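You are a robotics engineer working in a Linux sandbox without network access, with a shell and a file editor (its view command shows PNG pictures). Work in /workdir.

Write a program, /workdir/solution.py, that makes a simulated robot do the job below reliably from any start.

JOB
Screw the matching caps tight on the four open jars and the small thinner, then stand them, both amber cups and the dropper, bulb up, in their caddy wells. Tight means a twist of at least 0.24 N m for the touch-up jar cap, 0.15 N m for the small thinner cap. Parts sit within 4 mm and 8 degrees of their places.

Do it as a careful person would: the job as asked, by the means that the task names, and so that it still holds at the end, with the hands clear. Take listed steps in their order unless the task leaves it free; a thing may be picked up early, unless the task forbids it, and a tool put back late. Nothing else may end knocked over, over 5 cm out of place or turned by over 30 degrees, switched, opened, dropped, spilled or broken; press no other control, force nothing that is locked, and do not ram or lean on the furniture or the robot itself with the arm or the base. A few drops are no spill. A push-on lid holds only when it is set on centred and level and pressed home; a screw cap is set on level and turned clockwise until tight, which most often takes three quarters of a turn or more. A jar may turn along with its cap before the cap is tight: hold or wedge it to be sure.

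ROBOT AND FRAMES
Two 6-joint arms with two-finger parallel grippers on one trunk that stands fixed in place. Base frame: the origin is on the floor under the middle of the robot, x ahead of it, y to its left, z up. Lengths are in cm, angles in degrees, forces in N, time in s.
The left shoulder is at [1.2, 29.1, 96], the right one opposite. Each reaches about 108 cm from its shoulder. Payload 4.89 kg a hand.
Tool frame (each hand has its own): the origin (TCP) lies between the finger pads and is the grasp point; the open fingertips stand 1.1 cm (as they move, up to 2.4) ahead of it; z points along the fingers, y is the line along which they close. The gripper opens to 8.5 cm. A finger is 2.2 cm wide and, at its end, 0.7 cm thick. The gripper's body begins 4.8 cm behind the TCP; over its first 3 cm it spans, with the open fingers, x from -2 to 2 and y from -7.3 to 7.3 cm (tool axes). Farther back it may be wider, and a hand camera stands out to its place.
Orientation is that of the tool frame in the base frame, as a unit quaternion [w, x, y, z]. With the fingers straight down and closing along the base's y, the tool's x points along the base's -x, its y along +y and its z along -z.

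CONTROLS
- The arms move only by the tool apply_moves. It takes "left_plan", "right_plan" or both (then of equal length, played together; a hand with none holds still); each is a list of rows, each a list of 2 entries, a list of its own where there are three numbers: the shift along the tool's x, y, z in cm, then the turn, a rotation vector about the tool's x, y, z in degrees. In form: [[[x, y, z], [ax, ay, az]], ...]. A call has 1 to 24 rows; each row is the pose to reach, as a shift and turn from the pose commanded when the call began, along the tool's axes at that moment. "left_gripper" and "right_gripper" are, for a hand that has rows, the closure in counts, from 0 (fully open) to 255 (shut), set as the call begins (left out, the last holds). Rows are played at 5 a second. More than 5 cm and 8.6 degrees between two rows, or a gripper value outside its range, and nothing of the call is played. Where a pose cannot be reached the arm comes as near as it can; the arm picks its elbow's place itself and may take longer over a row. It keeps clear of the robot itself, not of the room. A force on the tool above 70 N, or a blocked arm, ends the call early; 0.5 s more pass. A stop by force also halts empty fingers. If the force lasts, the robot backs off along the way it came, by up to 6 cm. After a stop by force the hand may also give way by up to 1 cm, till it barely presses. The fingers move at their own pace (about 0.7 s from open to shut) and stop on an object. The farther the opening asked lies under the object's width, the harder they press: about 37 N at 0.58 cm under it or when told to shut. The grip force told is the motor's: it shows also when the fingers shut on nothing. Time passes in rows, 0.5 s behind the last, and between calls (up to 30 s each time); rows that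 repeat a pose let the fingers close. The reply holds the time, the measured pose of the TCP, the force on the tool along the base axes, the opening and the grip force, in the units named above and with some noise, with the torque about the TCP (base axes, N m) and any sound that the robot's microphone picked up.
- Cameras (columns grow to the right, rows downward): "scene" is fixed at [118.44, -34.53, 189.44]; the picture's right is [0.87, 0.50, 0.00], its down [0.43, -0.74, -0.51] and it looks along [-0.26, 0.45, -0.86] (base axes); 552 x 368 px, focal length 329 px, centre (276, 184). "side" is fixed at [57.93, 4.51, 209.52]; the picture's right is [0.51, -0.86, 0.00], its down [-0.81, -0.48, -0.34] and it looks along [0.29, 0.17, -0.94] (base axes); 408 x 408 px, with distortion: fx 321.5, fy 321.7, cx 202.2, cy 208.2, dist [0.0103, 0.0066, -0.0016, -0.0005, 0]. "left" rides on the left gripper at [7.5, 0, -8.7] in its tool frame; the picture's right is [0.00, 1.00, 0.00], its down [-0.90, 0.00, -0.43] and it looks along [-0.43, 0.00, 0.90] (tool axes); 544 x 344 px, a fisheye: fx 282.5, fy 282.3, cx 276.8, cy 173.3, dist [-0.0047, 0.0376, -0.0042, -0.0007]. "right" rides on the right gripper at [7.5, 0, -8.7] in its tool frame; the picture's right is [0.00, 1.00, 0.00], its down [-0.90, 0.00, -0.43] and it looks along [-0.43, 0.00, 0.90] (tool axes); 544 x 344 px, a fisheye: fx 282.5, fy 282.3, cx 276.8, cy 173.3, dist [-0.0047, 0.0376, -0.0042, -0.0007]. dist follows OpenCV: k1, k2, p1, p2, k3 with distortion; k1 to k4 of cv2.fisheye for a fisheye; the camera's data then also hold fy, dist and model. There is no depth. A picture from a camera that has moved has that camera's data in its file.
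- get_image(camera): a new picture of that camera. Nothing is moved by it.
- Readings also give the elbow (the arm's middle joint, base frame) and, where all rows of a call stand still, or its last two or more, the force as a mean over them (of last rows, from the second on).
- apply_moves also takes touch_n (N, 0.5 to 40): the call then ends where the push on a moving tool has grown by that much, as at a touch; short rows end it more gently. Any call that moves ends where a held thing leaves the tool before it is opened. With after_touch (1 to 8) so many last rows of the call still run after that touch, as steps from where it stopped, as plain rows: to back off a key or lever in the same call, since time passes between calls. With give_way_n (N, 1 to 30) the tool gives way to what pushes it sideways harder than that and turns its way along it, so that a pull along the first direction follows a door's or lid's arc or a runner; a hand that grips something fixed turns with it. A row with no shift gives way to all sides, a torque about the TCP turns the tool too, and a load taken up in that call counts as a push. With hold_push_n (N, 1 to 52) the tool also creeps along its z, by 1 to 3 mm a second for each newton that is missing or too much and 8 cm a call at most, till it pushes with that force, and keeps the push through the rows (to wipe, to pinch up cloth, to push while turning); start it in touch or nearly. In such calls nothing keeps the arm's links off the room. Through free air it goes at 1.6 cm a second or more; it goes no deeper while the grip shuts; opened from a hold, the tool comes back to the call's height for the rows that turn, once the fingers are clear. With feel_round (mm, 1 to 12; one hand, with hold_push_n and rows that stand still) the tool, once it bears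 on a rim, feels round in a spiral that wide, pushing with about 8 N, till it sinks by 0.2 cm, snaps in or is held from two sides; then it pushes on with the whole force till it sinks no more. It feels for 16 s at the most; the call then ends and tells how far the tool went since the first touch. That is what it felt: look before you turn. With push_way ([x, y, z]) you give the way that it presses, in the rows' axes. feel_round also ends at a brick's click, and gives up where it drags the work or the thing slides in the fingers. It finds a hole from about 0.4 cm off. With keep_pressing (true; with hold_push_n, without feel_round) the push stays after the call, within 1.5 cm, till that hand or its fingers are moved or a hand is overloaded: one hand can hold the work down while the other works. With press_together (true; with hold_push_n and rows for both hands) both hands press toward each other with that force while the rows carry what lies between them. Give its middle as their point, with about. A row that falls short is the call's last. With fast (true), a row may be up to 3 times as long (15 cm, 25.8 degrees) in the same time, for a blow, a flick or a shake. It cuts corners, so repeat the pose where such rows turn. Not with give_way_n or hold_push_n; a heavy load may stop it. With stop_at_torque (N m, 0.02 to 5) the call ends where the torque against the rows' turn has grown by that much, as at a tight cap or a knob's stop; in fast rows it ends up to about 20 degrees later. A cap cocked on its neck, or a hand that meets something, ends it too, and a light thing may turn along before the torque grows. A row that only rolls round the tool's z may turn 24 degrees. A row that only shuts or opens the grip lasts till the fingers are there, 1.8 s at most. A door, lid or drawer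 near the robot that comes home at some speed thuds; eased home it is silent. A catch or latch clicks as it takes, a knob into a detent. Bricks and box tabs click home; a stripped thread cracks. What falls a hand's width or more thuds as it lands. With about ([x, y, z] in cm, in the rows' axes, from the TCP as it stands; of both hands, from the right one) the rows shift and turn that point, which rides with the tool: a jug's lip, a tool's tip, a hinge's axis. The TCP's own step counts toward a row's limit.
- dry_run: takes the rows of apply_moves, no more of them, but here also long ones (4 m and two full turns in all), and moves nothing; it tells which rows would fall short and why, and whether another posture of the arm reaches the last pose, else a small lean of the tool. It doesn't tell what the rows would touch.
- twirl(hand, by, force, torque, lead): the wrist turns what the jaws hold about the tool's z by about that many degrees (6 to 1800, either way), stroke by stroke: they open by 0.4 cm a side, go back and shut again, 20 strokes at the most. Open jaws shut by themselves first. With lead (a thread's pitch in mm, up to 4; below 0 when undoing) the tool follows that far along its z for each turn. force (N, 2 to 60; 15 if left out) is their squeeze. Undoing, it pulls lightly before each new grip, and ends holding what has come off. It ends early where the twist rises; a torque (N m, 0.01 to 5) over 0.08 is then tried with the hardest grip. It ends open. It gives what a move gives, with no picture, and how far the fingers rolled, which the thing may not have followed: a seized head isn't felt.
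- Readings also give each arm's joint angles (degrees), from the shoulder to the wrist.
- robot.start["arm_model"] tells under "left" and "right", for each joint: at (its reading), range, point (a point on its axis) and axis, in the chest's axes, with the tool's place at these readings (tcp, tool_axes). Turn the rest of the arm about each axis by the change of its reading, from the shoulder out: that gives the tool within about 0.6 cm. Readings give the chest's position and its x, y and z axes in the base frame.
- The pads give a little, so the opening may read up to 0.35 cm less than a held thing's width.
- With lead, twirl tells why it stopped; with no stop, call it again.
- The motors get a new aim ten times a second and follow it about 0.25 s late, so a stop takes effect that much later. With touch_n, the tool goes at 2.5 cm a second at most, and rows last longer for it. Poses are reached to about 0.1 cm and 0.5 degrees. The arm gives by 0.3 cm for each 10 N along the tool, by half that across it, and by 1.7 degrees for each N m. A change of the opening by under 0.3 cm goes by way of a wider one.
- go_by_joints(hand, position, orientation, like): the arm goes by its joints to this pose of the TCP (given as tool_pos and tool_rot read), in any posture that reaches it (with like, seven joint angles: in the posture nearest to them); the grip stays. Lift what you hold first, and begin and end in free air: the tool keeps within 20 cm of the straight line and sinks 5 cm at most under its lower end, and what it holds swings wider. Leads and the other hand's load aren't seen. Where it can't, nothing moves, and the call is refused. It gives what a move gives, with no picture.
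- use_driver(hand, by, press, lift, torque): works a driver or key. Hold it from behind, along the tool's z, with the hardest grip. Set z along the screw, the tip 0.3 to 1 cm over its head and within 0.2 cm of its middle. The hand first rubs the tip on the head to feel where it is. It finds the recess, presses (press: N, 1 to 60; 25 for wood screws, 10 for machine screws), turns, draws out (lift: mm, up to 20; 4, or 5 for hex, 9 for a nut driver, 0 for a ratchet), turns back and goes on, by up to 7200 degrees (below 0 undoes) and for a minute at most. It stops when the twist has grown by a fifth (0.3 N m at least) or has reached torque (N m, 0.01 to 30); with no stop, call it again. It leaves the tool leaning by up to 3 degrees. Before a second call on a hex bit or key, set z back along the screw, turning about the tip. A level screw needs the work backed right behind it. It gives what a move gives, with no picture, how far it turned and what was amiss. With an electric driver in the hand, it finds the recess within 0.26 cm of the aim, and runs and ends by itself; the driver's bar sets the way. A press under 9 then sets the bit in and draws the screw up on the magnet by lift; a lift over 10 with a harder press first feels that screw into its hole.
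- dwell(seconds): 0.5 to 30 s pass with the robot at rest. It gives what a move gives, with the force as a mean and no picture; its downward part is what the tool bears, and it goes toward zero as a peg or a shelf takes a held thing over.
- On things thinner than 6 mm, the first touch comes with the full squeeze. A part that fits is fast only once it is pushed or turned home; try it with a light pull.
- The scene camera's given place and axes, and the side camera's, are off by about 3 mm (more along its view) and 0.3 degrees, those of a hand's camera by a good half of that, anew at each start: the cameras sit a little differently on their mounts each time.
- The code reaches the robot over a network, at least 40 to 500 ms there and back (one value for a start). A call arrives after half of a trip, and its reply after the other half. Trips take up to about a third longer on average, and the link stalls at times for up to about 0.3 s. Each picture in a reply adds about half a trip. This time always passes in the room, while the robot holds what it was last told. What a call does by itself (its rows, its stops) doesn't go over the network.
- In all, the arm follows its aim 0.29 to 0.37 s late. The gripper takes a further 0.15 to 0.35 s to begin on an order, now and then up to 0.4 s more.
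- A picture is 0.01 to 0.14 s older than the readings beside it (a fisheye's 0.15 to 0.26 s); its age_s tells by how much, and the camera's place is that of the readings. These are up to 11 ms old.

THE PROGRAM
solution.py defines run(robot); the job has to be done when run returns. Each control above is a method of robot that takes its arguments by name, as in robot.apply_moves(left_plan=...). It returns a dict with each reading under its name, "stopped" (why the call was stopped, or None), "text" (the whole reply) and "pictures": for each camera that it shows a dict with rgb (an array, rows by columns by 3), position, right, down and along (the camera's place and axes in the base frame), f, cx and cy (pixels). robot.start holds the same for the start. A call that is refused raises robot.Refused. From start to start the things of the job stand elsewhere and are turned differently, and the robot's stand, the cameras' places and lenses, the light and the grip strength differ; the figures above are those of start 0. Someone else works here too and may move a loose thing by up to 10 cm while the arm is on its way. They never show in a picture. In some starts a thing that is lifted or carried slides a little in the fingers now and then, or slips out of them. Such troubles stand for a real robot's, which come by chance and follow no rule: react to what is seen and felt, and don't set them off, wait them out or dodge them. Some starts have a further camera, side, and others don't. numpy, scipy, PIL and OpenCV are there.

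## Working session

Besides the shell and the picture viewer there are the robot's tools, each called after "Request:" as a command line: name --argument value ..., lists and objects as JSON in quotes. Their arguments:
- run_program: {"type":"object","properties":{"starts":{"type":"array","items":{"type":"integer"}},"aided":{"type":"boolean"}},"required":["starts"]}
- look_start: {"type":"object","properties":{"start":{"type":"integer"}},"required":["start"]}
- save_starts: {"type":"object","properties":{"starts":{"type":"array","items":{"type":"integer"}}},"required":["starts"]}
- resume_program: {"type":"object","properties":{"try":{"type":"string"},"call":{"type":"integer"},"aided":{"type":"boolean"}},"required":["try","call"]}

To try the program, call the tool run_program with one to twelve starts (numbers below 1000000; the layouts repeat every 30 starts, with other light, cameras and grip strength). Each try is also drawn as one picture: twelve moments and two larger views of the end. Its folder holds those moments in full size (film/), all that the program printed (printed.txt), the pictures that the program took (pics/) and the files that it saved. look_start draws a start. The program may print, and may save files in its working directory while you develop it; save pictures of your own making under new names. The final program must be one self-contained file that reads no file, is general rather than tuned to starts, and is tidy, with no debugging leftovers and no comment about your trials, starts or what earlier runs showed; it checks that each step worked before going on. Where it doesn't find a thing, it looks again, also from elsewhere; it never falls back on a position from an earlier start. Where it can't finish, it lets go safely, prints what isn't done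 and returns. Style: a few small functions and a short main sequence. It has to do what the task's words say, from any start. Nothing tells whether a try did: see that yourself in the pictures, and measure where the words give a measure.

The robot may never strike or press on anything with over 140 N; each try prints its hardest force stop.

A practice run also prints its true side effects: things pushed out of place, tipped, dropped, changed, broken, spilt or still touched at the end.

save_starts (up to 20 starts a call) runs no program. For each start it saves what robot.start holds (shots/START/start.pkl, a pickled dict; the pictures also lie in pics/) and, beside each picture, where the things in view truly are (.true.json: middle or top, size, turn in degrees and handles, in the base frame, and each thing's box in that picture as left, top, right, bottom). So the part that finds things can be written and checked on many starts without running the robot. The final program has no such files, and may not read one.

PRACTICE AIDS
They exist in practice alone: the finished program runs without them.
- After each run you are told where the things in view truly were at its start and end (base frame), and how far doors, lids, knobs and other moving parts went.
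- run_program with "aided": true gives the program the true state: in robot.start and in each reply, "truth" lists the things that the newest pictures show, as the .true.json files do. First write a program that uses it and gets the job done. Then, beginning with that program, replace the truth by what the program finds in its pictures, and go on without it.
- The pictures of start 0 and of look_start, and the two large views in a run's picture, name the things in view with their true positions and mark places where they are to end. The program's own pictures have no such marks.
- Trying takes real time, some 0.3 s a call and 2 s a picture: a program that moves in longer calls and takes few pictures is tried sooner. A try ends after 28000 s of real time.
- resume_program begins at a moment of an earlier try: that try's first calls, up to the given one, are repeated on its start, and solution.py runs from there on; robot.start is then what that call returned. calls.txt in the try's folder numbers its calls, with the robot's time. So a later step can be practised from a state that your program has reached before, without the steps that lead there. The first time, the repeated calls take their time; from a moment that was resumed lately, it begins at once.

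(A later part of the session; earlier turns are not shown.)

```bash
cd /workdir; ls; ls runs | tail -20; wc -l src/*.py; cat src/10_head.py src/20_kin.py src/30_arm.py
```

```text
dev
pics
runs
shots
solution.py
src
start0
009_start2
009_start4
009_start5
009_start7
009_start8
010_start11
010_start14
010_start2
010_start5
010_start8
011_start11
011_start14
011_start2
011_start5
012_start0
012_start1
012_start13
012_start3
012_start4
012_start9
  116 src/10_head.py
  121 src/20_kin.py
  131 src/30_arm.py
  285 src/40_vision.py
  118 src/50_plan.py
  116 src/60_look.py
  207 src/70_skills.py
   60 src/80_main.py
 1154 total
"""Caps four touch-up jars and a thinner bottle, then stands them, two cups and a dropper in a caddy.

Units are cm, degrees and N, in the base frame. A pose is (x, y, z, heading, tilt) of a TCP: at tilt 0
the fingers point straight down, and a positive tilt swings them toward the heading.
"""
from collections import namedtuple

import cv2
import numpy as np
from scipy.optimize import least_squares, linear_sum_assignment
from scipy.spatial import Delaunay, cKDTree
from scipy.spatial.transform import Rotation

# ---------------------------------------------------------------- the things of the job

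# Arcs are the circles that show on a standing thing: (radius, height, which half shows). A thing's tint
# is its colour as a share of the table's, taken at tint_height; usual_score is how well its arcs tend to show.
WHOLE, NEAR, FAR = 0, -1, 1
Shape = namedtuple('Shape', 'radius height top_width tint_height usual_score arcs')
JAR = Shape(1.7, 4.9, 2.7, 2.0, 0.27, ((1.68, 3.0, WHOLE), (1.66, 0.7, NEAR), (1.38, 4.9, FAR)))
JAR_CAP = Shape(1.7, 1.7, 3.35, 1.7, 0.34, ((1.63, 1.7, WHOLE), (1.65, 0.1, NEAR)))
CAPPED_JAR = Shape(1.7, 5.2, 3.35, 5.2, 0.28, ((1.63, 5.2, WHOLE), (1.66, 0.7, NEAR)))
BOTTLE = Shape(2.1, 9.6, 2.3, 5.0, 0.22, ((1.17, 9.65, WHOLE), (2.16, 0.5, NEAR), (2.16, 3.7, NEAR)))
BOTTLE_CAP = Shape(1.5, 1.6, 3.0, 1.6, 0.3, ((1.48, 1.65, WHOLE), (1.48, 0.1, NEAR)))
CAPPED_BOTTLE = Shape(2.1, 9.9, 3.0, 9.9, 0.22, ((1.48, 9.9, WHOLE), (2.16, 0.5, NEAR), (2.16, 3.7, NEAR)))
CUP = Shape(2.2, 3.8, 4.3, 1.5, 0.38, ((2.19, 3.85, WHOLE), (1.56, 0.1, NEAR)))
DROPPER = Shape(1.2, 10.7, 1.3, 10.0, 0.4, ((0.68, 9.9, WHOLE),))
LYING_DROPPER = Shape(0.7, 1.4, 1.3, 0.7, 1.0, ())
BULB_TO_TIP, DROPPER_SLOPE = 9.2, 2.3

# For each paint, the tints of its open jar and of its cap.
PAINTS = {'blue': ((0.24, 0.27, 0.35), (0.23, 0.36, 0.75)), 'red': ((0.5, 0.23, 0.21), (0.82, 0.22, 0.18)),
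          'silver': ((0.5, 0.53, 0.53), (0.52, 0.53, 0.55)), 'black': ((0.23, 0.23, 0.21), (0.2, 0.2, 0.2))}
MILKY, WHITE, AMBER, RUBBER = (0.85, 0.86, 0.84), (1.07, 1.08, 1.1), (0.8, 0.58, 0.35), (0.8, 0.3, 0.22)

# What a cap makes of a vessel, the twist that counts as tight and the one to aim for (N m),
# and how high over its foot the other hand holds the vessel meanwhile.
Closure = namedtuple('Closure', 'shape least_twist twist hold_height')
CLOSURES = {JAR: Closure(CAPPED_JAR, 0.24, 0.37, 1.6), BOTTLE: Closure(CAPPED_BOTTLE, 0.15, 0.24, 4.5)}

# Wells in the caddy's own frame: x, y and the radius of the mouth as it shows.
WELLS = {'blue jar': (-2.43, -7.23, 2.25), 'red jar': (-2.43, -2.41, 2.25),
         'silver jar': (-2.43, 2.41, 2.25), 'black jar': (-2.43, 7.23, 2.25),
         'dropper': (2.78, -8.43, 0.45), 'first cup': (2.78, -4.22, 1.985),
         'second cup': (2.78, 1.19, 1.985), 'thinner': (2.78, 7.01, 2.25)}
CADDY_HALF, CADDY_HEIGHT, WELL_DEPTH = np.array([5.8, 10.2]), 2.4, 1.85

# How a cap goes onto its neck and the other things into their wells: how deep, with what push, and how far
# off the middle at most. On a miss the push acts at the lever's length toward the right place.
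Fit = namedtuple('Fit', 'depth push slack lever')
FITS = {JAR_CAP: Fit(1.0, 8, 0.07, 1.3), BOTTLE_CAP: Fit(1.0, 8, 0.07, 1.15),
        CAPPED_JAR: Fit(WELL_DEPTH, 8, 0.13, -1.7), CAPPED_BOTTLE: Fit(WELL_DEPTH, 8, 0.13, -2.0),
        CUP: Fit(WELL_DEPTH, 4, 0.2, -1.6), DROPPER: Fit(WELL_DEPTH, 4, 0.2, 0.0)}

WORK_AREA = np.array([78.0, 5.0, 74.0 + CADDY_HEIGHT])
UP = np.array([0.0, 0.0, 1.0])


class Setback(Exception):
    """A step did not work; it may be tried again after a fresh look."""


class Thing:
    """A thing of the job and what is known of it."""

    def __init__(self, name, shape, tint, cap=None):
        self.name, self.shape, self.tint = name, shape, tint
        self.cap, self.closure = cap, CLOSURES.get(shape)   # the cap is None once it is on
        self.place = None       # the middle of its foot; of the lying dropper, the spot under its bulb
        self.pointing = 0.0     # the bearing of the lying dropper's tip
        self.needs_tightening, self.stowed = cap is not None, False
        self.setbacks = 0

    @property
    def lying(self):
        return self.shape is DROPPER and not self.stowed

    def outline(self):
        """Points on its surface."""
        if self.lying:
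            line = self.place + direction(self.pointing) * np.arange(-1.4, BULB_TO_TIP, 0.7)[:, None]
            return np.vstack([line + 1.2 * UP + side * direction(self.pointing + 90) for side in (-0.6, 0.6)])
        ring = self.place + self.shape.radius * direction(np.arange(0, 360, 30))
        return np.vstack([ring + height * UP for height in np.arange(self.shape.height, 0, -1.2)])


def things_of_the_job():
    """In the order in which they go into the caddy; the jars' row would bar the way to a dropper lying beside it."""
    cups = [Thing(name, CUP, AMBER) for name in ('first cup', 'second cup')]
    jars = [Thing(f'{paint} jar', JAR, jar, Thing(f'{paint} cap', JAR_CAP, cap)) for paint, (jar, cap) in PAINTS.items()]
    thinner = Thing('thinner', BOTTLE, MILKY, Thing('thinner cap', BOTTLE_CAP, WHITE))
    return cups + [Thing('dropper', DROPPER, RUBBER)] + jars + [thinner]


def spun(points, degrees):
    return Rotation.from_euler('z', degrees, degrees=True).apply(np.reshape(points, (-1, 3))).reshape(np.shape(points))


def direction(degrees):
    angle = np.radians(degrees)
    return np.stack([np.cos(angle), np.sin(angle), 0 * angle], -1)


def bearing(vector):
    return np.degrees(np.arctan2(vector[1], vector[0]))


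def wrapped(degrees, around):
    return around + (degrees - around + 180) % 360 - 180


def apart(a, b):
    """Horizontal distance."""
    return np.linalg.norm(np.asarray(a)[..., :2] - np.asarray(b)[..., :2], axis=-1)


# ---------------------------------------------------------------- geometry of the arms and hands

MIRROR = {'left': -1.0, 'right': 1.0}
ARM_BASE = np.array([6.0, -42.0, 96.0])
UPPER_ARM, FOREARM, WRIST_ASIDE, WRIST_LINK, TOOL_LENGTH = 42.5, 39.2, 13.4, 10.0, 24.2
LONGEST_SPAN, ROLL_LIMIT = 81.0, 168.0
HEADINGS = np.arange(-165, 166, 15)     # those that are tried, from the neutral one
HAND_CAMERA = np.array([7.5, 0.0, -8.7])
GRIP_DEPTH = 1.2
RISE = 6.0 * UP     # how far a hand goes straight up from a thing, and straight down to it


def tool_axes(pose):
    heading, tilt = np.radians(pose[..., 3]), np.radians(pose[..., 4])
    ch, sh, ct, st = np.cos(heading), np.sin(heading), np.cos(tilt), np.sin(tilt)
    columns = ((-ch * ct, -sh * ct, -st), (-sh, ch, 0 * ch), (ch * st, sh * st, -ct))
    return np.stack([np.stack(column, -1) for column in columns], -1)


def shifted(pose, shift):
    return pose + np.r_[shift, 0, 0]


def raised(pose, height):
    return np.maximum(pose, [-np.inf, -np.inf, height, -np.inf, -np.inf])


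def posture(hand, pose):
    """Span from shoulder to wrist, and the angles of the base, elbow and three wrist joints."""
    pose = pose * [1, MIRROR[hand], 1, MIRROR[hand], 1]
    wrist = pose[..., :3] - TOOL_LENGTH * tool_axes(pose)[..., 2] - ARM_BASE
    out = np.maximum(np.hypot(wrist[..., 0], wrist[..., 1]), WRIST_ASIDE + 0.1)
    base = np.arctan2(wrist[..., 1], wrist[..., 0]) - np.arcsin(WRIST_ASIDE / out)
    heading, tilt = np.radians(pose[..., 3]) - base, np.radians(pose[..., 4])
    aside = np.arcsin(np.sin(heading) * np.sin(tilt))
    pitch = np.arctan2(np.cos(heading) * np.sin(tilt), np.cos(tilt))
    roll = np.arctan2(np.sin(heading) * np.cos(tilt), np.cos(heading))
    roll = roll + 2 * np.pi * np.round((heading - roll) / (2 * np.pi))
    ahead = np.sqrt(out ** 2 - WRIST_ASIDE ** 2) - WRIST_LINK * np.cos(pitch)
    high = wrist[..., 2] - WRIST_LINK * np.sin(pitch)
    span = np.hypot(ahead, high)
    elbow = np.arccos(np.clip((span ** 2 - UPPER_ARM ** 2 - FOREARM ** 2) / (2 * UPPER_ARM * FOREARM), -1, 1))
    lift = np.arctan2(ahead, high) - np.arctan2(FOREARM * np.sin(elbow), UPPER_ARM + FOREARM * np.cos(elbow))
    return (span, *np.degrees([base, elbow, lift + elbow + pitch, aside, roll]))


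def reachable(hand, pose):
    span, _, elbow, bend, aside, roll = posture(hand, pose)
    return ((span <= LONGEST_SPAN) & (elbow < 145) & (bend > -20) & (bend < 255)
            & (np.abs(aside) < 70) & (np.abs(roll) <= ROLL_LIMIT + 1))


def neutral_heading(hand, point):
    """The heading at which the wrist's roll is in the middle of its range, fingers straight down."""
    return MIRROR[hand] * posture(hand, np.r_[point[:3], 0, 0])[1]


def drawn_in(hand, pose):
    """The pose, moved toward the arm's base by as much as it is too far out."""
    inward = direction(bearing(ARM_BASE * [1, MIRROR[hand], 1] - pose[:3]))
    for _ in range(3):
        pose = shifted(pose, inward * max(0.0, posture(hand, pose)[0] - LONGEST_SPAN + 0.05))
    return pose


def way_between(start, goal, step, turn):
    """Poses after start up to goal. The wrist moves in a straight line, which keeps them within reach."""
    ends = np.array([start, goal])
    wrists = ends[:, :2] - TOOL_LENGTH * tool_axes(ends)[:, :2, 2]
    change = goal - start
    swing = np.radians(abs(change[3])) * TOOL_LENGTH * np.abs(np.sin(np.radians(ends[:, 4]))).max()
    length = max(np.linalg.norm(change[:3]), apart(*wrists) + swing)
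    count = max(1, int(np.ceil(max(length / step, np.hypot(*change[3:]) / turn))))
    share = np.arange(1, count + 1)[:, None] / count
    poses = start + share * change
    poses[:, :2] = wrists[0] + share * (wrists[1] - wrists[0]) + TOOL_LENGTH * tool_axes(poses)[:, :2, 2]
    return poses


def fingertip(opening):
    """How far the fingertips stand ahead of the TCP."""
    return 2.45 - 5.7 + np.sqrt(5.7 ** 2 - (opening / 2 - 0.55) ** 2)


def foot_in_hand(shape, tilt):
    """Where, in the tool frame, the middle of a thing's foot lies when its top is gripped at this tilt."""
    sin, cos, tip = np.sin(np.radians(tilt)), np.cos(np.radians(tilt)), fingertip(shape.top_width)
    pad, up = np.array([0.5 * sin / cos, 0, tip - 0.6]), np.array([-sin, 0, -cos])
    lowest_corner = np.array([1.1 * np.sign(tilt), 0, tip])
    return pad + up * (GRIP_DEPTH - (pad - lowest_corner) @ up - shape.height)


def pose_for(point, in_hand, heading, tilt):
    """The pose that brings a point of the tool frame to a point of the base frame."""
    pose = np.stack(np.broadcast_arrays(*point, heading, tilt), -1).astype(float)
    pose[..., :3] -= tool_axes(pose) @ in_hand
    return pose


def opening_for(shape):
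    return shape.top_width + 1.4


def hand_boxes(opening):
    """The hand as boxes in the tool frame: (least x, most x, half width in y, least z, most z)."""
    tip, half = fingertip(opening), opening / 2
    return np.array([(-1.1, 1.1, half + 0.7, tip - 0.7, tip), (-1.1, 1.1, half + 1.3, tip - 3.8, tip - 0.7),
                     (-1.6, 1.6, half + 3.2, tip - 6.0, tip - 3.8), (-2.0, 2.0, 7.1, -9.0, tip - 6.0),
                     (-5.2, 3.8, 3.8, -24.0, -6.0), (3.0, 10.0, 3.0, -11.8, -8.1)])


def clearance(pose, opening, points):
    """The least distance from the hand to any of the points."""
    points = points[apart(points, pose) < 20]
    x, y, z = ((points - pose[:3]) @ tool_axes(pose)).T[:, :, None]
    x0, x1, half, z0, z1 = hand_boxes(opening).T
    gaps = np.stack([np.maximum(x0 - x, x - x1), np.abs(y) - half, np.maximum(z0 - z, z - z1)])
    distance = np.linalg.norm(np.maximum(gaps, 0), axis=0) + np.minimum(gaps.max(0), 0)
    return distance.min(initial=10.0)


# ---------------------------------------------------------------- commanding the arms

# Length and turn of one row, and whether the rows are fast ones.
Pace = namedtuple('Pace', 'step turn fast')
BRISK, LADEN, GENTLE = Pace(8.0, 18.0, True), Pace(5.0, 18.0, True), Pace(2.5, 7.0, False)
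SHUT, CUP_SQUEEZE = 0.0, 4.0    # openings to ask for; a thin cup is squeezed only lightly


class Arm:
    """One arm. Each move starts from the measured pose, so errors never add up."""

    def __init__(self, robot, hand, readings):
        self.robot, self.hand, self.readings = robot, hand, readings
        self.rest = np.array([46.0, -46.0 * MIRROR[hand], 102.0, 0.0, 0.0])
        self.mount = np.zeros(6)    # how the hand camera sits off its given place and axes
        self.load = None            # the thing in the fingers
        self.foot = None            # the middle of its foot, in the tool frame
        self.origin = None          # the pose in which it was lifted

    def read(self, name):
        return np.array(self.readings[f'{self.hand}_{name}'], float)

    @property
    def axes(self):
        return Rotation.from_quat(np.roll(self.read('tool_rot'), -1)).as_matrix()

    @property
    def pose(self):
        axes, joints = self.axes, self.read('joint angles')
        heading = wrapped(bearing([axes[1, 1], -axes[0, 1]]), MIRROR[self.hand] * (joints[0] - joints[6]))
        return np.r_[self.read('tool_pos'), heading, bearing([-axes[2, 2], -axes[2, 0]])]

    @property
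    def opening(self):
        return float(self.read('gripper_width'))

    @property
    def hang(self):
        """How far the fingers or their load may reach below the TCP."""
        return np.linalg.norm(self.foot) + 1 if self.load else 2.5

    @property
    def roll_left(self):
        """How far the wrist can still roll clockwise, fingers straight down."""
        return self.pose[3] - neutral_heading(self.hand, self.pose) - HEADINGS[0]

    def point(self, in_hand):
        return self.read('tool_pos') + self.axes @ in_hand

    def holds(self, width):
        return self.read('grasp_force') > 2 and abs(self.opening - width) < 0.6

    def play(self, rows, opening=None, **options):
        """Plays rows and returns why they were stopped, if they were."""
        if opening is not None:
            options[f'{self.hand}_gripper'] = int(np.clip(round((8.52 - opening) * 30), 0, 255))
        try:
            reply = self.robot.apply_moves(**{f'{self.hand}_plan': np.asarray(rows, float).tolist()}, **options)
        except self.robot.Refused as refusal:
            raise Setback(f'a move was refused: {refusal}')
        self.readings.update(reply)
        if self.load and not self.holds(self.load.shape.top_width):
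            lost, self.load = self.load, None
            raise Setback(f'the {lost.name} slipped out of the fingers')
        return reply['stopped']

    def stay(self, rows=1, **options):
        return self.play(np.zeros((rows, 2, 3)), **options)

    def roll(self, degrees, per_row=22.0, **options):
        """Turns about the tool's own z, clockwise seen from above."""
        count = int(np.ceil(abs(degrees) / per_row))
        rows = np.zeros((count, 2, 3))
        rows[:, 1, 2] = np.arange(1, count + 1) * degrees / count
        return self.play(rows, **options)

    def follow(self, poses, **options):
        for first in range(0, len(poses), 24):
            part, axes = np.array(poses[first:first + 24]), self.axes
            give = self.read('contact_force') @ axes * [0.015, 0.015, 0.03]
            shifts = (part[:, :3] - self.read('tool_pos')) @ axes + give * (np.linalg.norm(give) > 0.05)
            turns = Rotation.from_matrix(axes.T @ tool_axes(part)).as_rotvec(degrees=True)
            stopped = self.play(np.stack([shifts, turns], 1), **options)
            if stopped:
                return stopped
        return None

    def move(self, *goals, pace=GENTLE, **options):
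        """Moves through free air, by way of each goal."""
        poses = [self.pose]
        for goal in goals:
            poses += [*way_between(poses[-1], goal, pace.step, pace.turn)] + [goal] * pace.fast
        stopped = self.follow(poses[1:] + poses[-1:] * pace.fast, fast=pace.fast, **options)
        if stopped or np.linalg.norm(self.pose[:3] - goals[-1][:3]) > 1.5:
            raise Setback(f'the {self.hand} hand did not arrive: {stopped or "it fell short"}')

    def settle(self, goal, within):
        for _ in range(3):
            if apart(self.pose, goal) > within or abs(self.pose[2] - goal[2]) > 0.25:
                self.move(goal)

    def lower(self, goal):
        """Comes down to the goal, ever more slowly, or till something is touched. Returns by how much it fell short."""
        poses = [self.pose]
        for over, step in ((RISE, 2.0), (1.5 * UP, 1.0), (0 * UP, 0.3)):
            poses += [*way_between(poses[-1], shifted(goal, over), step, GENTLE.turn)]
        self.follow(poses[1:], touch_n=4)
        return self.pose[2] - goal[2]

    def rise(self):
        self.move(drawn_in(self.hand, shifted(self.pose, RISE)))

    def press_down(self, force):
        """Sinks for a moment, or till the tool bears down with this force."""
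        self.stay(4, hold_push_n=force, push_way=(-UP @ self.axes).tolist())

    def take(self, thing, foot):
        """Counts the thing, its foot now at this point, as the load and lifts it."""
        self.load, self.foot, self.origin = thing, (foot - self.pose[:3]) @ self.axes * [1, 0, 1], self.pose
        thing.place = None
        self.rise()

    def release(self):
        thing, self.load = self.load, None
        self.stay(opening=opening_for(thing.shape))
        self.rise()

    def view(self):
        return View(self.robot.get_image(camera=self.hand)['pictures'][self.hand], self.mount)
```

```bash
cd /workdir; cat src/40_vision.py
```

```text
# ---------------------------------------------------------------- seeing

FINGER_ROW = 198    # below this row a hand camera's picture shows the fingers


class View:
    """A picture and the camera that took it."""

    def __init__(self, picture, mount=np.zeros(6)):
        self.picture, self.fisheye = picture, picture.get('model') == 'fisheye'
        self.rgb = cv2.GaussianBlur(picture['rgb'].astype(np.float32), (0, 0), 0.6)
        self.rgb = self.rgb[:FINGER_ROW] if self.fisheye else self.rgb
        pixels = self.rgb[::3, ::3].reshape(-1, 3)
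        self.table_colour = pixels[np.argsort(pixels.min(1))[len(pixels) * 3 // 4:-len(pixels) // 20]].mean(0)
        self.set_mount(mount)

    def set_mount(self, mount):
        axes = np.array([self.picture[name] for name in ('right', 'down', 'along')], float).T
        self.eye = np.array(self.picture['position']) + axes @ mount[:3]
        self.axes = axes @ Rotation.from_rotvec(mount[3:], degrees=True).as_matrix()

    def pixels(self, points):
        camera = self.picture
        x, y, z = np.moveaxis((points - self.eye) @ self.axes, -1, 0)
        if self.fisheye:
            off_axis = np.hypot(x, y) + 1e-9
            angle = np.arctan2(off_axis, z)
            gain = angle * np.polyval([*camera['dist'][::-1], 1], angle ** 2) / off_axis
        else:
            gain = 1 / np.maximum(z, 1e-3)
        return np.stack([camera['f'] * gain * x + camera['cx'],
                         camera.get('fy', camera['f']) * gain * y + camera['cy']], -1)

    def colours(self, points):
        """The colour seen toward each point; NaN where it is out of view."""
        at = self.pixels(points).astype(np.float32).reshape(-1, points.shape[-2], 2)
        return cv2.remap(self.rgb, at, None, cv2.INTER_LINEAR, borderValue=(np.nan,) * 3).reshape(points.shape)

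    def tints(self, points):
        return self.colours(points) / self.table_colour

    def nearness(self, points):
        """How much this view of each point counts."""
        return (25 / np.linalg.norm(points - self.eye, axis=-1)) ** 3

    def onto_level(self, points, z):
        """The points moved along their lines of sight to the height z."""
        return self.eye + (points - self.eye) * (z - self.eye[2]) / (points[..., 2:] - self.eye[2])


def grid(centre, half, step):
    ticks = np.arange(-round(half / step), round(half / step) + 1) * step
    x, y = np.meshgrid(centre[0] + ticks, centre[1] + ticks)
    return np.stack([x, y, np.full_like(x, centre[2])], -1)


def window(size, step):
    return (round(size / step) | 1,) * 2


class Edges:
    """The edges of a view, laid flat on a level square, as doubled-angle directions of even strength."""

    def __init__(self, view, centre, half, step, blur):
        points = grid(centre, half, step)
        self.eye, self.corner, self.step = view.eye, points[0, 0], step
        rgb = view.colours(points)
        gx, gy = (cv2.Sobel(rgb, -1, *order) / (8 * step) for order in ((1, 0), (0, 1)))
        seen = np.isfinite(gx + gy).all(-1)
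        pixel = np.linalg.norm(points - view.eye, axis=-1) / view.picture['f']
        light = cv2.blur(np.nan_to_num(rgb.mean(-1), nan=100), window(1.5, step)) + 20
        gain = (pixel / light) ** 2 * seen
        xx, yy, xy = (np.nan_to_num((a * b).mean(-1)) * gain for a, b in ((gx, gx), (gy, gy), (gx, gy)))
        strongest = cv2.dilate(xx + yy, np.ones(window(0.4, step))) + 0.03 ** 2
        field = np.dstack([(xx - yy) / strongest, 2 * xy / strongest, seen])
        self.field = cv2.GaussianBlur(field.astype(np.float32), (0, 0), blur / step)

    def match(self, places, arcs, spokes=24):
        """For a thing standing at each place: how well its arcs show, and what share of them is in view."""
        away = (places[..., :2] - self.eye[:2]).astype(np.float32)
        origin = ((self.eye - self.corner)[:2] / self.step).astype(np.float32)
        total = seen = weight = 0
        for angle in np.arange(spokes) * 2 * np.pi / spokes:
            way = np.array([np.cos(angle), np.sin(angle)], np.float32)
            along, doubled = away @ way, np.array([np.cos(2 * angle), np.sin(2 * angle), 0], np.float32)
            for radius, height, half in arcs:
                scale = float((self.eye[2] - self.corner[2]) / (self.eye[2] - places[0, 0, 2] - height) / self.step)
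                found = cv2.remap(self.field, (away + radius * way) * scale + origin, None, cv2.INTER_LINEAR)
                shows = along * half >= 0
                total, seen, weight = total + shows * (found @ doubled), seen + shows * found[..., 2], weight + shows
        return total / weight, seen / weight


def summit(score, places):
    """The middle of the highest peak of a score."""
    above = np.maximum(score - score.max() + 0.15 * abs(score.max()) + 1e-6, 0)
    patches = cv2.connectedComponents((above > 0).astype(np.uint8))[1]
    weight = above * (patches == patches.flat[score.argmax()])
    return (places * weight[..., None]).sum((0, 1)) / weight.sum()


def pinpoint(view, place, arcs, within):
    """Where near the place the arcs fit best, how well, and what share of them is in view."""
    heights = [height for _, height, _ in arcs]
    top = place + max(heights) * UP
    foot = view.onto_level(place + min(heights) * UP, top[2])
    edges = Edges(view, (top + foot) / 2, within + 2.8 + min(apart(top, foot) / 2, 10), 0.06, 0.05)
    places = grid(place, within, 0.04)
    score, seen = edges.match(places, arcs, 32)
    return summit(score, places), score.max(), seen.flat[score.argmax()]


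# ---------------------------------------------------------------- finding the caddy

def well_at(caddy, name):
    """The middle of a well's mouth. The caddy is given as the middle of its top and its turn."""
    return caddy[:3] + spun([*WELLS[name][:2], 0], caddy[3])


def detail(rgb, step):
    level = np.log(rgb + 25)
    level = 2.5 * level - 1.5 * level.mean(-1, keepdims=True)
    return level - cv2.GaussianBlur(level, (0, 0), 1.2 / step)


def caddy_drawing(step):
    rings = {'blue jar': (30, 55, 160), 'red jar': (175, 35, 30), 'silver jar': (120, 125, 130),
             'black jar': (30, 30, 30)}
    points = grid((0, 0, 0), CADDY_HALF[1] + 1, step)
    points = points[:, np.abs(points[0, :, 0]) < CADDY_HALF[0] + 1.1]
    rgb = np.full(points.shape, 185, np.float32)
    rgb[(np.abs(points[..., :2]) < CADDY_HALF).all(-1)] = 160, 140, 105
    for name, well in WELLS.items():
        rgb[apart(points, well) < well[2]] = rings.get(name, 0)
        rgb[apart(points, well) < well[2] - 0.45 * (name in rings)] = 45, 35, 28
    return detail(cv2.GaussianBlur(rgb, (0, 0), 0.7), step)


def spot_caddy(view, centre, half, step=0.4):
    """The best likeness to the caddy around the centre, and the caddy's rough pose there."""
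    drawing, flat = caddy_drawing(step), grid((0, 0, 0), half + 11, step)
    best = -1.0, None
    for turn in range(-90, 90, 6):
        points = spun(flat, turn) + centre
        seen = detail(np.nan_to_num(view.colours(points), nan=150), step)
        for flip in (1, -1):
            fit = cv2.matchTemplate(seen, drawing[::flip, ::flip], cv2.TM_CCOEFF_NORMED)
            _, likeness, _, (column, row) = cv2.minMaxLoc(fit)
            if likeness > best[0]:
                middle = points[row + len(drawing) // 2, column + drawing.shape[1] // 2]
                best = likeness, np.r_[middle, (turn + 270 - 90 * flip) % 360 - 180]
    return best


def sight_wells(view, caddy, names, within):
    """Where the mouths of these wells show, at the height of the caddy's top."""
    sightings = {}
    for name in names:
        middle, score, seen = pinpoint(view, well_at(caddy, name), ((WELLS[name][2], 0, WHOLE),), within)
        if seen > 0.85 and score > 0.35:
            sightings[name] = middle
    return sightings


def calibrate(views, rough, mounts, names):
    """Fits the caddy's pose and the hand cameras' mounts to views, {hand: views}, of the named wells.

    Also returns how many sightings agree with the fit."""
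    start = np.concatenate([rough] + [mounts[hand] for hand in views])
    leeway = np.r_[1.0, 1.0, 0.5, 5.0, np.full(len(start) - 4, 0.27)]

    def misfits(unknowns, sightings):
        for seen_by_hand, mount in zip(views.values(), unknowns[4:].reshape(-1, 6)):
            for view in seen_by_hand:
                view.set_mount(mount)
        off = [(view.pixels(well_at(unknowns[:4], name)) - pixel) / 0.4 for view, name, pixel in sightings]
        return np.concatenate([(unknowns - start) / leeway] + off)

    unknowns = start
    for within in (1.2, 0.4):
        sightings = [(view, name, view.pixels(middle)) for view in sum(views.values(), [])
                     for name, middle in sight_wells(view, unknowns[:4], names, within).items()]
        unknowns = least_squares(misfits, unknowns, loss='cauchy', args=(sightings,)).x
    agreeing = (np.abs(misfits(unknowns, sightings)[len(start):].reshape(-1, 2)).max(1, initial=0) < 4).sum()
    return unknowns[:4], dict(zip(views, unknowns[4:].reshape(-1, 6))), agreeing


def over_caddy(points, caddy, margin=0.0):
    return (np.abs(spun(points - caddy[:3], -caddy[3])[..., :2]) < CADDY_HALF + margin).all(-1)


# ---------------------------------------------------------------- finding the things

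def overhead(views, points):
    """The tint at each point, blended over the views."""
    tints = np.array([view.tints(points) for view in views])
    weights = np.array([view.nearness(points) for view in views])[..., None] * np.isfinite(tints)
    return (np.nan_to_num(tints) * weights).sum(0) / (weights.sum(0) + 1e-9)


def tint_misfit(views, thing, place):
    """How unlike the thing's tint is the one seen at this place: about 1 for the next most like paint."""
    rim = direction(np.arange(0, 360, 15)) * min(1.1, 0.6 * thing.shape.radius)
    disc = place + thing.shape.tint_height * UP + np.vstack([0.35 * rim, 0.7 * rim, rim])
    tints = [view.tints(disc) for view in sorted(views, key=lambda view: -view.nearness(place))]
    tints = [tint for tint in tints if np.isfinite(tint).all()][:3]
    if not tints:
        return 9.0
    off = np.log((np.median(np.vstack(tints), 0) + 0.05) / np.add(thing.tint, 0.05))
    return (off.mean() / 0.6) ** 2 + ((off - off.mean()) ** 2).sum() / 0.3 ** 2


def likeness(views, places, shapes):
    """For each shape, how well it shows at each place in all the views; about 1 where such a thing stands."""
    centre, half = places.mean((0, 1)), np.ptp(places[..., 0]) / 2
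    sums = dict.fromkeys(shapes, 0)
    for view in views:
        edges, nearness = Edges(view, centre + 3 * UP, half + 8, 0.14, 0.13), view.nearness(places)
        for shape in shapes:
            score, seen = edges.match(places, shape.arcs, 16)
            sums[shape] = sums[shape] + np.array([score, seen]) * nearness * seen ** 2
    return {shape: score / (seen + 0.15) / shape.usual_score for shape, (score, seen) in sums.items()}


def sight_standing(views, things, places, allowed):
    """Where each of the things stands, for those that show."""
    scores = likeness(views, places, {thing.shape for thing in things})
    best = np.max(list(scores.values()), 0) * allowed
    sites = places[(best > 0.55) & (best == cv2.dilate(best, np.ones(window(5.0, places[0, 1, 0] - places[0, 0, 0]))))]
    fits, spots = np.zeros((len(things), len(sites))), np.zeros((len(things), len(sites), 3))
    for column, site in enumerate(sites):
        near = apart(places, site) < 1.5
        for row, thing in enumerate(things):
            score = scores[thing.shape][near]
            spots[row, column] = places[near][score.argmax()]
            fits[row, column] = max(0, score.max() - 0.5 * tint_misfit(views, thing, spots[row, column]))
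    pairs = zip(*linear_sum_assignment(fits, maximize=True))
    return {things[row]: spots[row, column] for row, column in pairs if fits[row, column] > 0.5}


def confirm(view, thing, place, within=2.0):
    """The thing's exact place, if it shows near this one."""
    place, score, _ = pinpoint(view, place, thing.shape.arcs, within)
    return place if score > 0.55 * thing.shape.usual_score and tint_misfit([view], thing, place) < 1.2 else None


def shows_at(views, thing, place):
    """Whether the thing stands at this very place."""
    places = grid(place, 0.8, 0.1)
    score = likeness(views, places, [thing.shape])[thing.shape]
    return score.max() > 0.5 and tint_misfit(views, thing, summit(score, places)) < 1.5


def tube_likeness(views, bulb, bearings):
    """How clearly a pale streak runs from the bulb toward each of the bearings."""
    along, across = direction(bearings)[:, None], direction(bearings + 90)[:, None]
    streak = bulb + 0.45 * UP + along * np.arange(2, 8, 0.2)[:, None]
    left, middle, right = (overhead(views, streak + side * across) @ [-2, 1.5, 0.5] for side in (-0.75, 0, 0.75))
    return np.median(middle - np.maximum(left, right), 1)


def sight_dropper(views, centre, half, caddy):
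    """The spot under the lying dropper's bulb and the bearing of its tip; None for both if it doesn't show."""
    places = grid(centre + 0.7 * UP, half, 0.12)
    red, green, blue = np.moveaxis(overhead(views, places), -1, 0)
    _, patches, stats, _ = cv2.connectedComponentsWithStats((red > 0.85 * (green + blue) + 0.05).astype(np.uint8))
    best = 0.05, (None, None)
    for patch in np.flatnonzero(np.abs(stats[:, cv2.CC_STAT_AREA] * 0.12 ** 2 - 3.3) < 1.8):
        points = places[patches == patch]
        bulb, (spread, axes) = points.mean(0) - 0.7 * UP, np.linalg.eigh(np.cov(points[:, :2].T))
        if 1.8 < spread[1] / spread[0] < 9 and not over_caddy(bulb, caddy):
            bearings = bearing(axes[:, 1]) + np.r_[-15:16, 165:196]
            streaks = tube_likeness(views, bulb, bearings)
            if streaks.max() > best[0]:
                best = streaks.max(), (bulb, bearings[streaks.argmax()])
    return best[1]


def sight_clutter(views, places):
    """The places that no view shows as bare table. Mere flecks of paint don't count."""
    tints = np.nan_to_num([view.tints(places) for view in views])
    bare = ((tints.min(-1) > 0.55) & (np.ptp(tints, axis=-1) < 0.12)).any(0)
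    _, patches, stats, _ = cv2.connectedComponentsWithStats((~bare).astype(np.uint8))
    area = stats[patches, cv2.CC_STAT_AREA] * (places[0, 1, 0] - places[0, 0, 0]) ** 2
    return ~bare & (area > 2.5)
```

```bash
cd /workdir; cat src/50_plan.py src/60_look.py
```

```text
# ---------------------------------------------------------------- the table, and ways to grip what is on it

TILTS, UPRIGHT_DROPPER_TILTS = (0, 15, -15, 30, -30, 45, -45), (43, 52)
DETOUR = 4      # the cost of carrying a thing elsewhere first
Grip = namedtuple('Grip', 'cost arm tilt heading')
Errand = namedtuple('Errand', 'cost taker carrier spot')


class Bench:
    """The arms, and what is known of the table before them."""

    def __init__(self, robot):
        readings = dict(robot.start)
        self.robot, self.arms = robot, [Arm(robot, hand, readings) for hand in MIRROR]
        self.things = things_of_the_job()
        self.caddy = np.r_[WORK_AREA, 0.0]
        self.clutter = np.zeros((0, 3))     # points over places that are not bare table
        self.footholds = []                 # places where things have stood: there is table between them
        self.surveys = 0

    @property
    def table(self):
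        return self.caddy[2] - CADDY_HEIGHT

    def other(self, arm):
        return self.arms[arm is self.arms[0]]

    def with_caps(self):
        return self.things + [thing.cap for thing in self.things if thing.cap]

    def floor_of_well(self, thing):
        return well_at(self.caddy, thing.name) - WELL_DEPTH * UP

    def grips(self, tilts=TILTS):
        return [Grip(abs(tilt) / 30, arm, tilt, None) for arm in self.arms for tilt in tilts]

    def obstacles(self, but=None):
        """Points on the caddy and on the things of the job."""
        top = (grid((0, 0, 0), 1, 0.1) * [*CADDY_HALF, 0]).reshape(-1, 3)
        outlines = [thing.outline() for thing in self.with_caps() if thing is not but and thing.place is not None]
        return np.vstack([self.caddy[:3] + spun(top, self.caddy[3]), *outlines])

    def free_spots(self, thing):
        """Places on the table where the thing could stand, each with a cost for want of room; cheapest first."""
        spots = grid([*self.caddy[:2], self.table], 42, 1.5).reshape(-1, 3)
        spots = spots[Delaunay(np.array(self.footholds)[:, :2]).find_simplex(spots[:, :2]) >= 0]
        taken = cKDTree(np.vstack([self.obstacles(thing), self.clutter])[:, :2])
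        footprint = np.unique(np.vstack([thing.outline() - thing.place, UP])[:, :2], axis=0)
        rooms = taken.query(spots[:, None, :2] + footprint)[0].min(1)
        costs = np.maximum(0, 3 - rooms) + apart(spots, thing.place) / 100
        return [(costs[index], spots[index]) for index in costs.argsort() if rooms[index] > 1.2]


def awkwardness(bench, arm, poses, thing):
    """The cost of handling the thing in each pose: the higher, the less room there is; inf where it won't do."""
    costs, opening = np.full(len(poses), np.inf), opening_for(thing.cap.shape if thing.cap else thing.shape)
    within_reach = np.flatnonzero(reachable(arm.hand, poses) & reachable(arm.hand, shifted(poses, RISE)))
    obstacles = bench.obstacles(thing) if len(within_reach) else None
    for index in within_reach:
        room = clearance(poses[index], opening, obstacles)
        if room > 0.3:
            costs[index] = max(0, 1.5 - room) + 0.5 * max(0, 1 - clearance(poses[index], opening, bench.clutter))
    return costs


def bulb_pose(arm, dropper, place, tilt):
    """The pose that grips the bulb of the dropper, lying at this place, with the fingers slanting toward its tip."""
    heading = wrapped(dropper.pointing + 180 * (tilt < 0), neutral_heading(arm.hand, place))
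    return pose_for(place, foot_in_hand(LYING_DROPPER, tilt), heading, tilt)


def regrips(bench, grips, thing, place, turning=False):
    """Those grips that also work for the thing at this place, each at its best heading there, cheapest first.

    For turning a cap on, all headings have to work, and the first of a clockwise turn is given."""
    shape, options = thing.closure.shape if turning else thing.shape, []
    for cost, arm, tilt, _ in grips:
        neutral = neutral_heading(arm.hand, place)
        if thing.lying and not over_caddy(place, bench.caddy):
            poses = bulb_pose(arm, thing, place, tilt)[None]
        else:
            poses = pose_for(place, foot_in_hand(shape, tilt), neutral + HEADINGS, tilt)
        costs = awkwardness(bench, arm, poses, thing)
        best = -1 if turning else (costs + np.abs(poses[:, 3] - neutral) / 1000).argmin()
        options.append(Grip(cost + (costs.max() if turning else costs[best]), arm, tilt, poses[best, 3]))
    return sorted((grip for grip in options if grip.cost < np.inf), key=lambda grip: grip.cost)


def plan_errand(bench, grips, thing, turning=False):
    """The best of the grips for the thing. If none works where it stands, also where to carry it first, and how."""
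    takers = regrips(bench, grips, thing, thing.place, turning)
    if takers:
        return Errand(takers[0].cost, takers[0], None, None)
    best, carriers = Errand(np.inf, None, None, None), regrips(bench, bench.grips(), thing, thing.place)
    for crowding, spot in bench.free_spots(thing) if grips and carriers else ():
        if DETOUR + crowding + grips[0].cost + carriers[0].cost + 0.1 > best.cost:
            break
        takers = regrips(bench, grips, thing, spot, turning)
        bringers = takers and regrips(bench, carriers, thing, spot)
        if bringers:
            errand = Errand(DETOUR + crowding + takers[0].cost + bringers[0].cost, takers[0], bringers[0], spot)
            best = min(best, errand, key=lambda errand: errand.cost)
    return best


def tipped(grip, thing):
    """The grip on a thing as it stands in its well, from that on the table, or the other way round."""
    return grip._replace(tilt=grip.tilt - np.sign(grip.tilt) * (90 - DROPPER_SLOPE) * thing.lying)


def stowing_grips(bench, thing):
    """The grips with which the thing, taken from the table, can be put into its well."""
    grips = bench.grips(UPRIGHT_DROPPER_TILTS if thing.lying else TILTS)
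    return [tipped(grip, thing) for grip in regrips(bench, grips, thing, bench.floor_of_well(thing))]


# ---------------------------------------------------------------- moving about and looking

TALLEST = 11.8      # over the table, of all that stands in the work area
SURVEY_AIMS = np.array([(-9, -32), (9, -32), (9, -10), (-9, -10)])      # the right hand's, in the caddy's frame
CALIBRATION_LOOKS = ((0, 25), (70, 0), (150, -15))                      # heading from the neutral one, and tilt


def cross_over(bench, arm, goal, **options):
    """Goes to the goal, or to above it, at a height that is clear of everything."""
    height = bench.table + TALLEST + arm.hang
    way = [drawn_in(arm.hand, raised(pose, height)) for pose in (arm.pose, goal)]
    pace = BRISK if not arm.load else GENTLE if arm.load.cap else LADEN
    arm.move(*way[int(arm.pose[2] > height - 1):], pace=pace, **options)


def travel(bench, arm, goal, **options):
    """Crosses over, with the other arm out of the way."""
    other = bench.other(arm)
    if apart(other.pose, other.rest) > 3:
        cross_over(bench, other, other.rest)
    cross_over(bench, arm, goal, **options)


def look_at(bench, arm, target, heading, tilt=0, distance=24):
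    """A view of the target, from the reachable pose nearest to this heading and tilt; past the load, if there is one."""
    headings, tilts = np.meshgrid(neutral_heading(arm.hand, target) + HEADINGS, np.arange(-45, 46, 5))
    rays = np.array([(-0.2, -0.28, 0.94), (-0.2, 0.28, 0.94)] if arm.load else [(-0.22, 0, 0.975)])
    poses = np.array([pose_for(target, HAND_CAMERA + distance * ray, headings, tilts) for ray in rays])
    poses = raised(poses.reshape(-1, 5), bench.table + TALLEST + arm.hang)
    poses = poses[reachable(arm.hand, poses)]
    if not len(poses):
        raise Setback(f'the {arm.hand} hand gets no view')
    travel(bench, arm, poses[(np.abs(poses[:, 3:] - [heading, tilt]) @ [1, 6]).argmin()])
    return arm.view()


def look_around(bench, arm):
    """Views of the arm's half of the table and of the caddy; each survey takes them from somewhat elsewhere."""
    mirror, turn = MIRROR[arm.hand], (bench.caddy[3] + 90) % 180 - 90
    middle = bench.caddy[:3] + min(bench.surveys, 3) * direction(137.0 * bench.surveys)
    aims = [middle + spun([x, y * mirror, -CADDY_HEIGHT], turn) for x, y in SURVEY_AIMS]
    outward = neutral_heading(arm.hand, middle)
    return ([look_at(bench, arm, aim, turn, distance=34) for aim in aims]
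            + [look_at(bench, arm, middle, outward + mirror * heading, tilt) for heading, tilt in CALIBRATION_LOOKS])


def glimpse_caddy(bench, views):
    """Takes the best likeness to the caddy in these views and the fixed cameras' as its rough pose."""
    for camera in bench.robot.start['pictures'].keys() - MIRROR.keys():
        views = views + [View(bench.robot.get_image(camera=camera)['pictures'][camera])]
    score, caddy = max((spot_caddy(view, WORK_AREA, 36) for view in views), key=lambda match: match[0])
    if score > 0.4:
        bench.caddy = caddy


def find_caddy(bench, views):
    """Fits the caddy's exact pose, and with it the hand cameras' mounts, to views {hand: views} of its empty wells."""
    empty = [thing.name for thing in bench.things if not thing.stowed]
    caddy, mounts, agreeing = calibrate(views, bench.caddy, {arm.hand: arm.mount for arm in bench.arms}, empty)
    if agreeing < 6 * (len(empty) - 2):
        glimpse_caddy(bench, sum(views.values(), []))
        raise Setback('the caddy is not where it seemed to be')
    bench.caddy = caddy
    for arm in bench.arms:
        arm.mount = mounts[arm.hand]


def find_things(bench, views):
    """Finds the things on the table; those that are not there may be in their wells."""
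    middle = np.r_[bench.caddy[:2], bench.table]
    places = grid(middle, 48, 0.2)
    standing = [thing for thing in bench.with_caps() if not thing.stowed and not thing.lying]
    found = sight_standing(views, standing, places, ~over_caddy(places, bench.caddy, 1))
    for thing in bench.with_caps():
        thing.place = found.get(thing)
        if thing.lying:
            thing.place, thing.pointing = sight_dropper(views, middle, 48, bench.caddy)
    for thing in bench.things:
        if thing.place is None and not thing.needs_tightening:
            thing.stowed = shows_at(views, thing, bench.floor_of_well(thing))
            thing.place = bench.floor_of_well(thing) if thing.stowed else None
    bench.footholds += [*found.values(), *(middle + spun([[-5, -9, 0], [-5, 9, 0], [5, 0, 0]], bench.caddy[3]))]


def find_clutter(bench, views):
    """Notes what else lies on the table. Nothing of it is touched."""
    places = grid([*bench.caddy[:2], bench.table], 48, 0.4)
    points = places[::2, ::2][sight_clutter(views, places)[::2, ::2]] + 2 * UP
    known = cKDTree(bench.obstacles()[:, :2]).query(points[:, :2])[0] < 2
    bench.clutter = points[~known]


def survey(bench):
    """Looks the table over with both hands and finds everything anew."""
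    if not bench.surveys:
        glimpse_caddy(bench, [])
    try:
        views = {arm.hand: look_around(bench, arm) for arm in bench.arms}
    finally:
        bench.surveys += 1
    find_caddy(bench, views)
    find_things(bench, sum(views.values(), []))
    find_clutter(bench, sum(views.values(), []))


def look_again(bench, grip, thing):
    """Takes the thing's exact place from a close look."""
    view = look_at(bench, grip.arm, thing.place + (0 if thing.lying else thing.shape.height / 2) * UP, grip.heading)
    if thing.lying:
        thing.place, thing.pointing = sight_dropper([view], thing.place, 4, bench.caddy)
    else:
        thing.place = confirm(view, thing, thing.place)
    if thing.place is None:
        raise Setback(f'the {thing.name} is not where it was')
```

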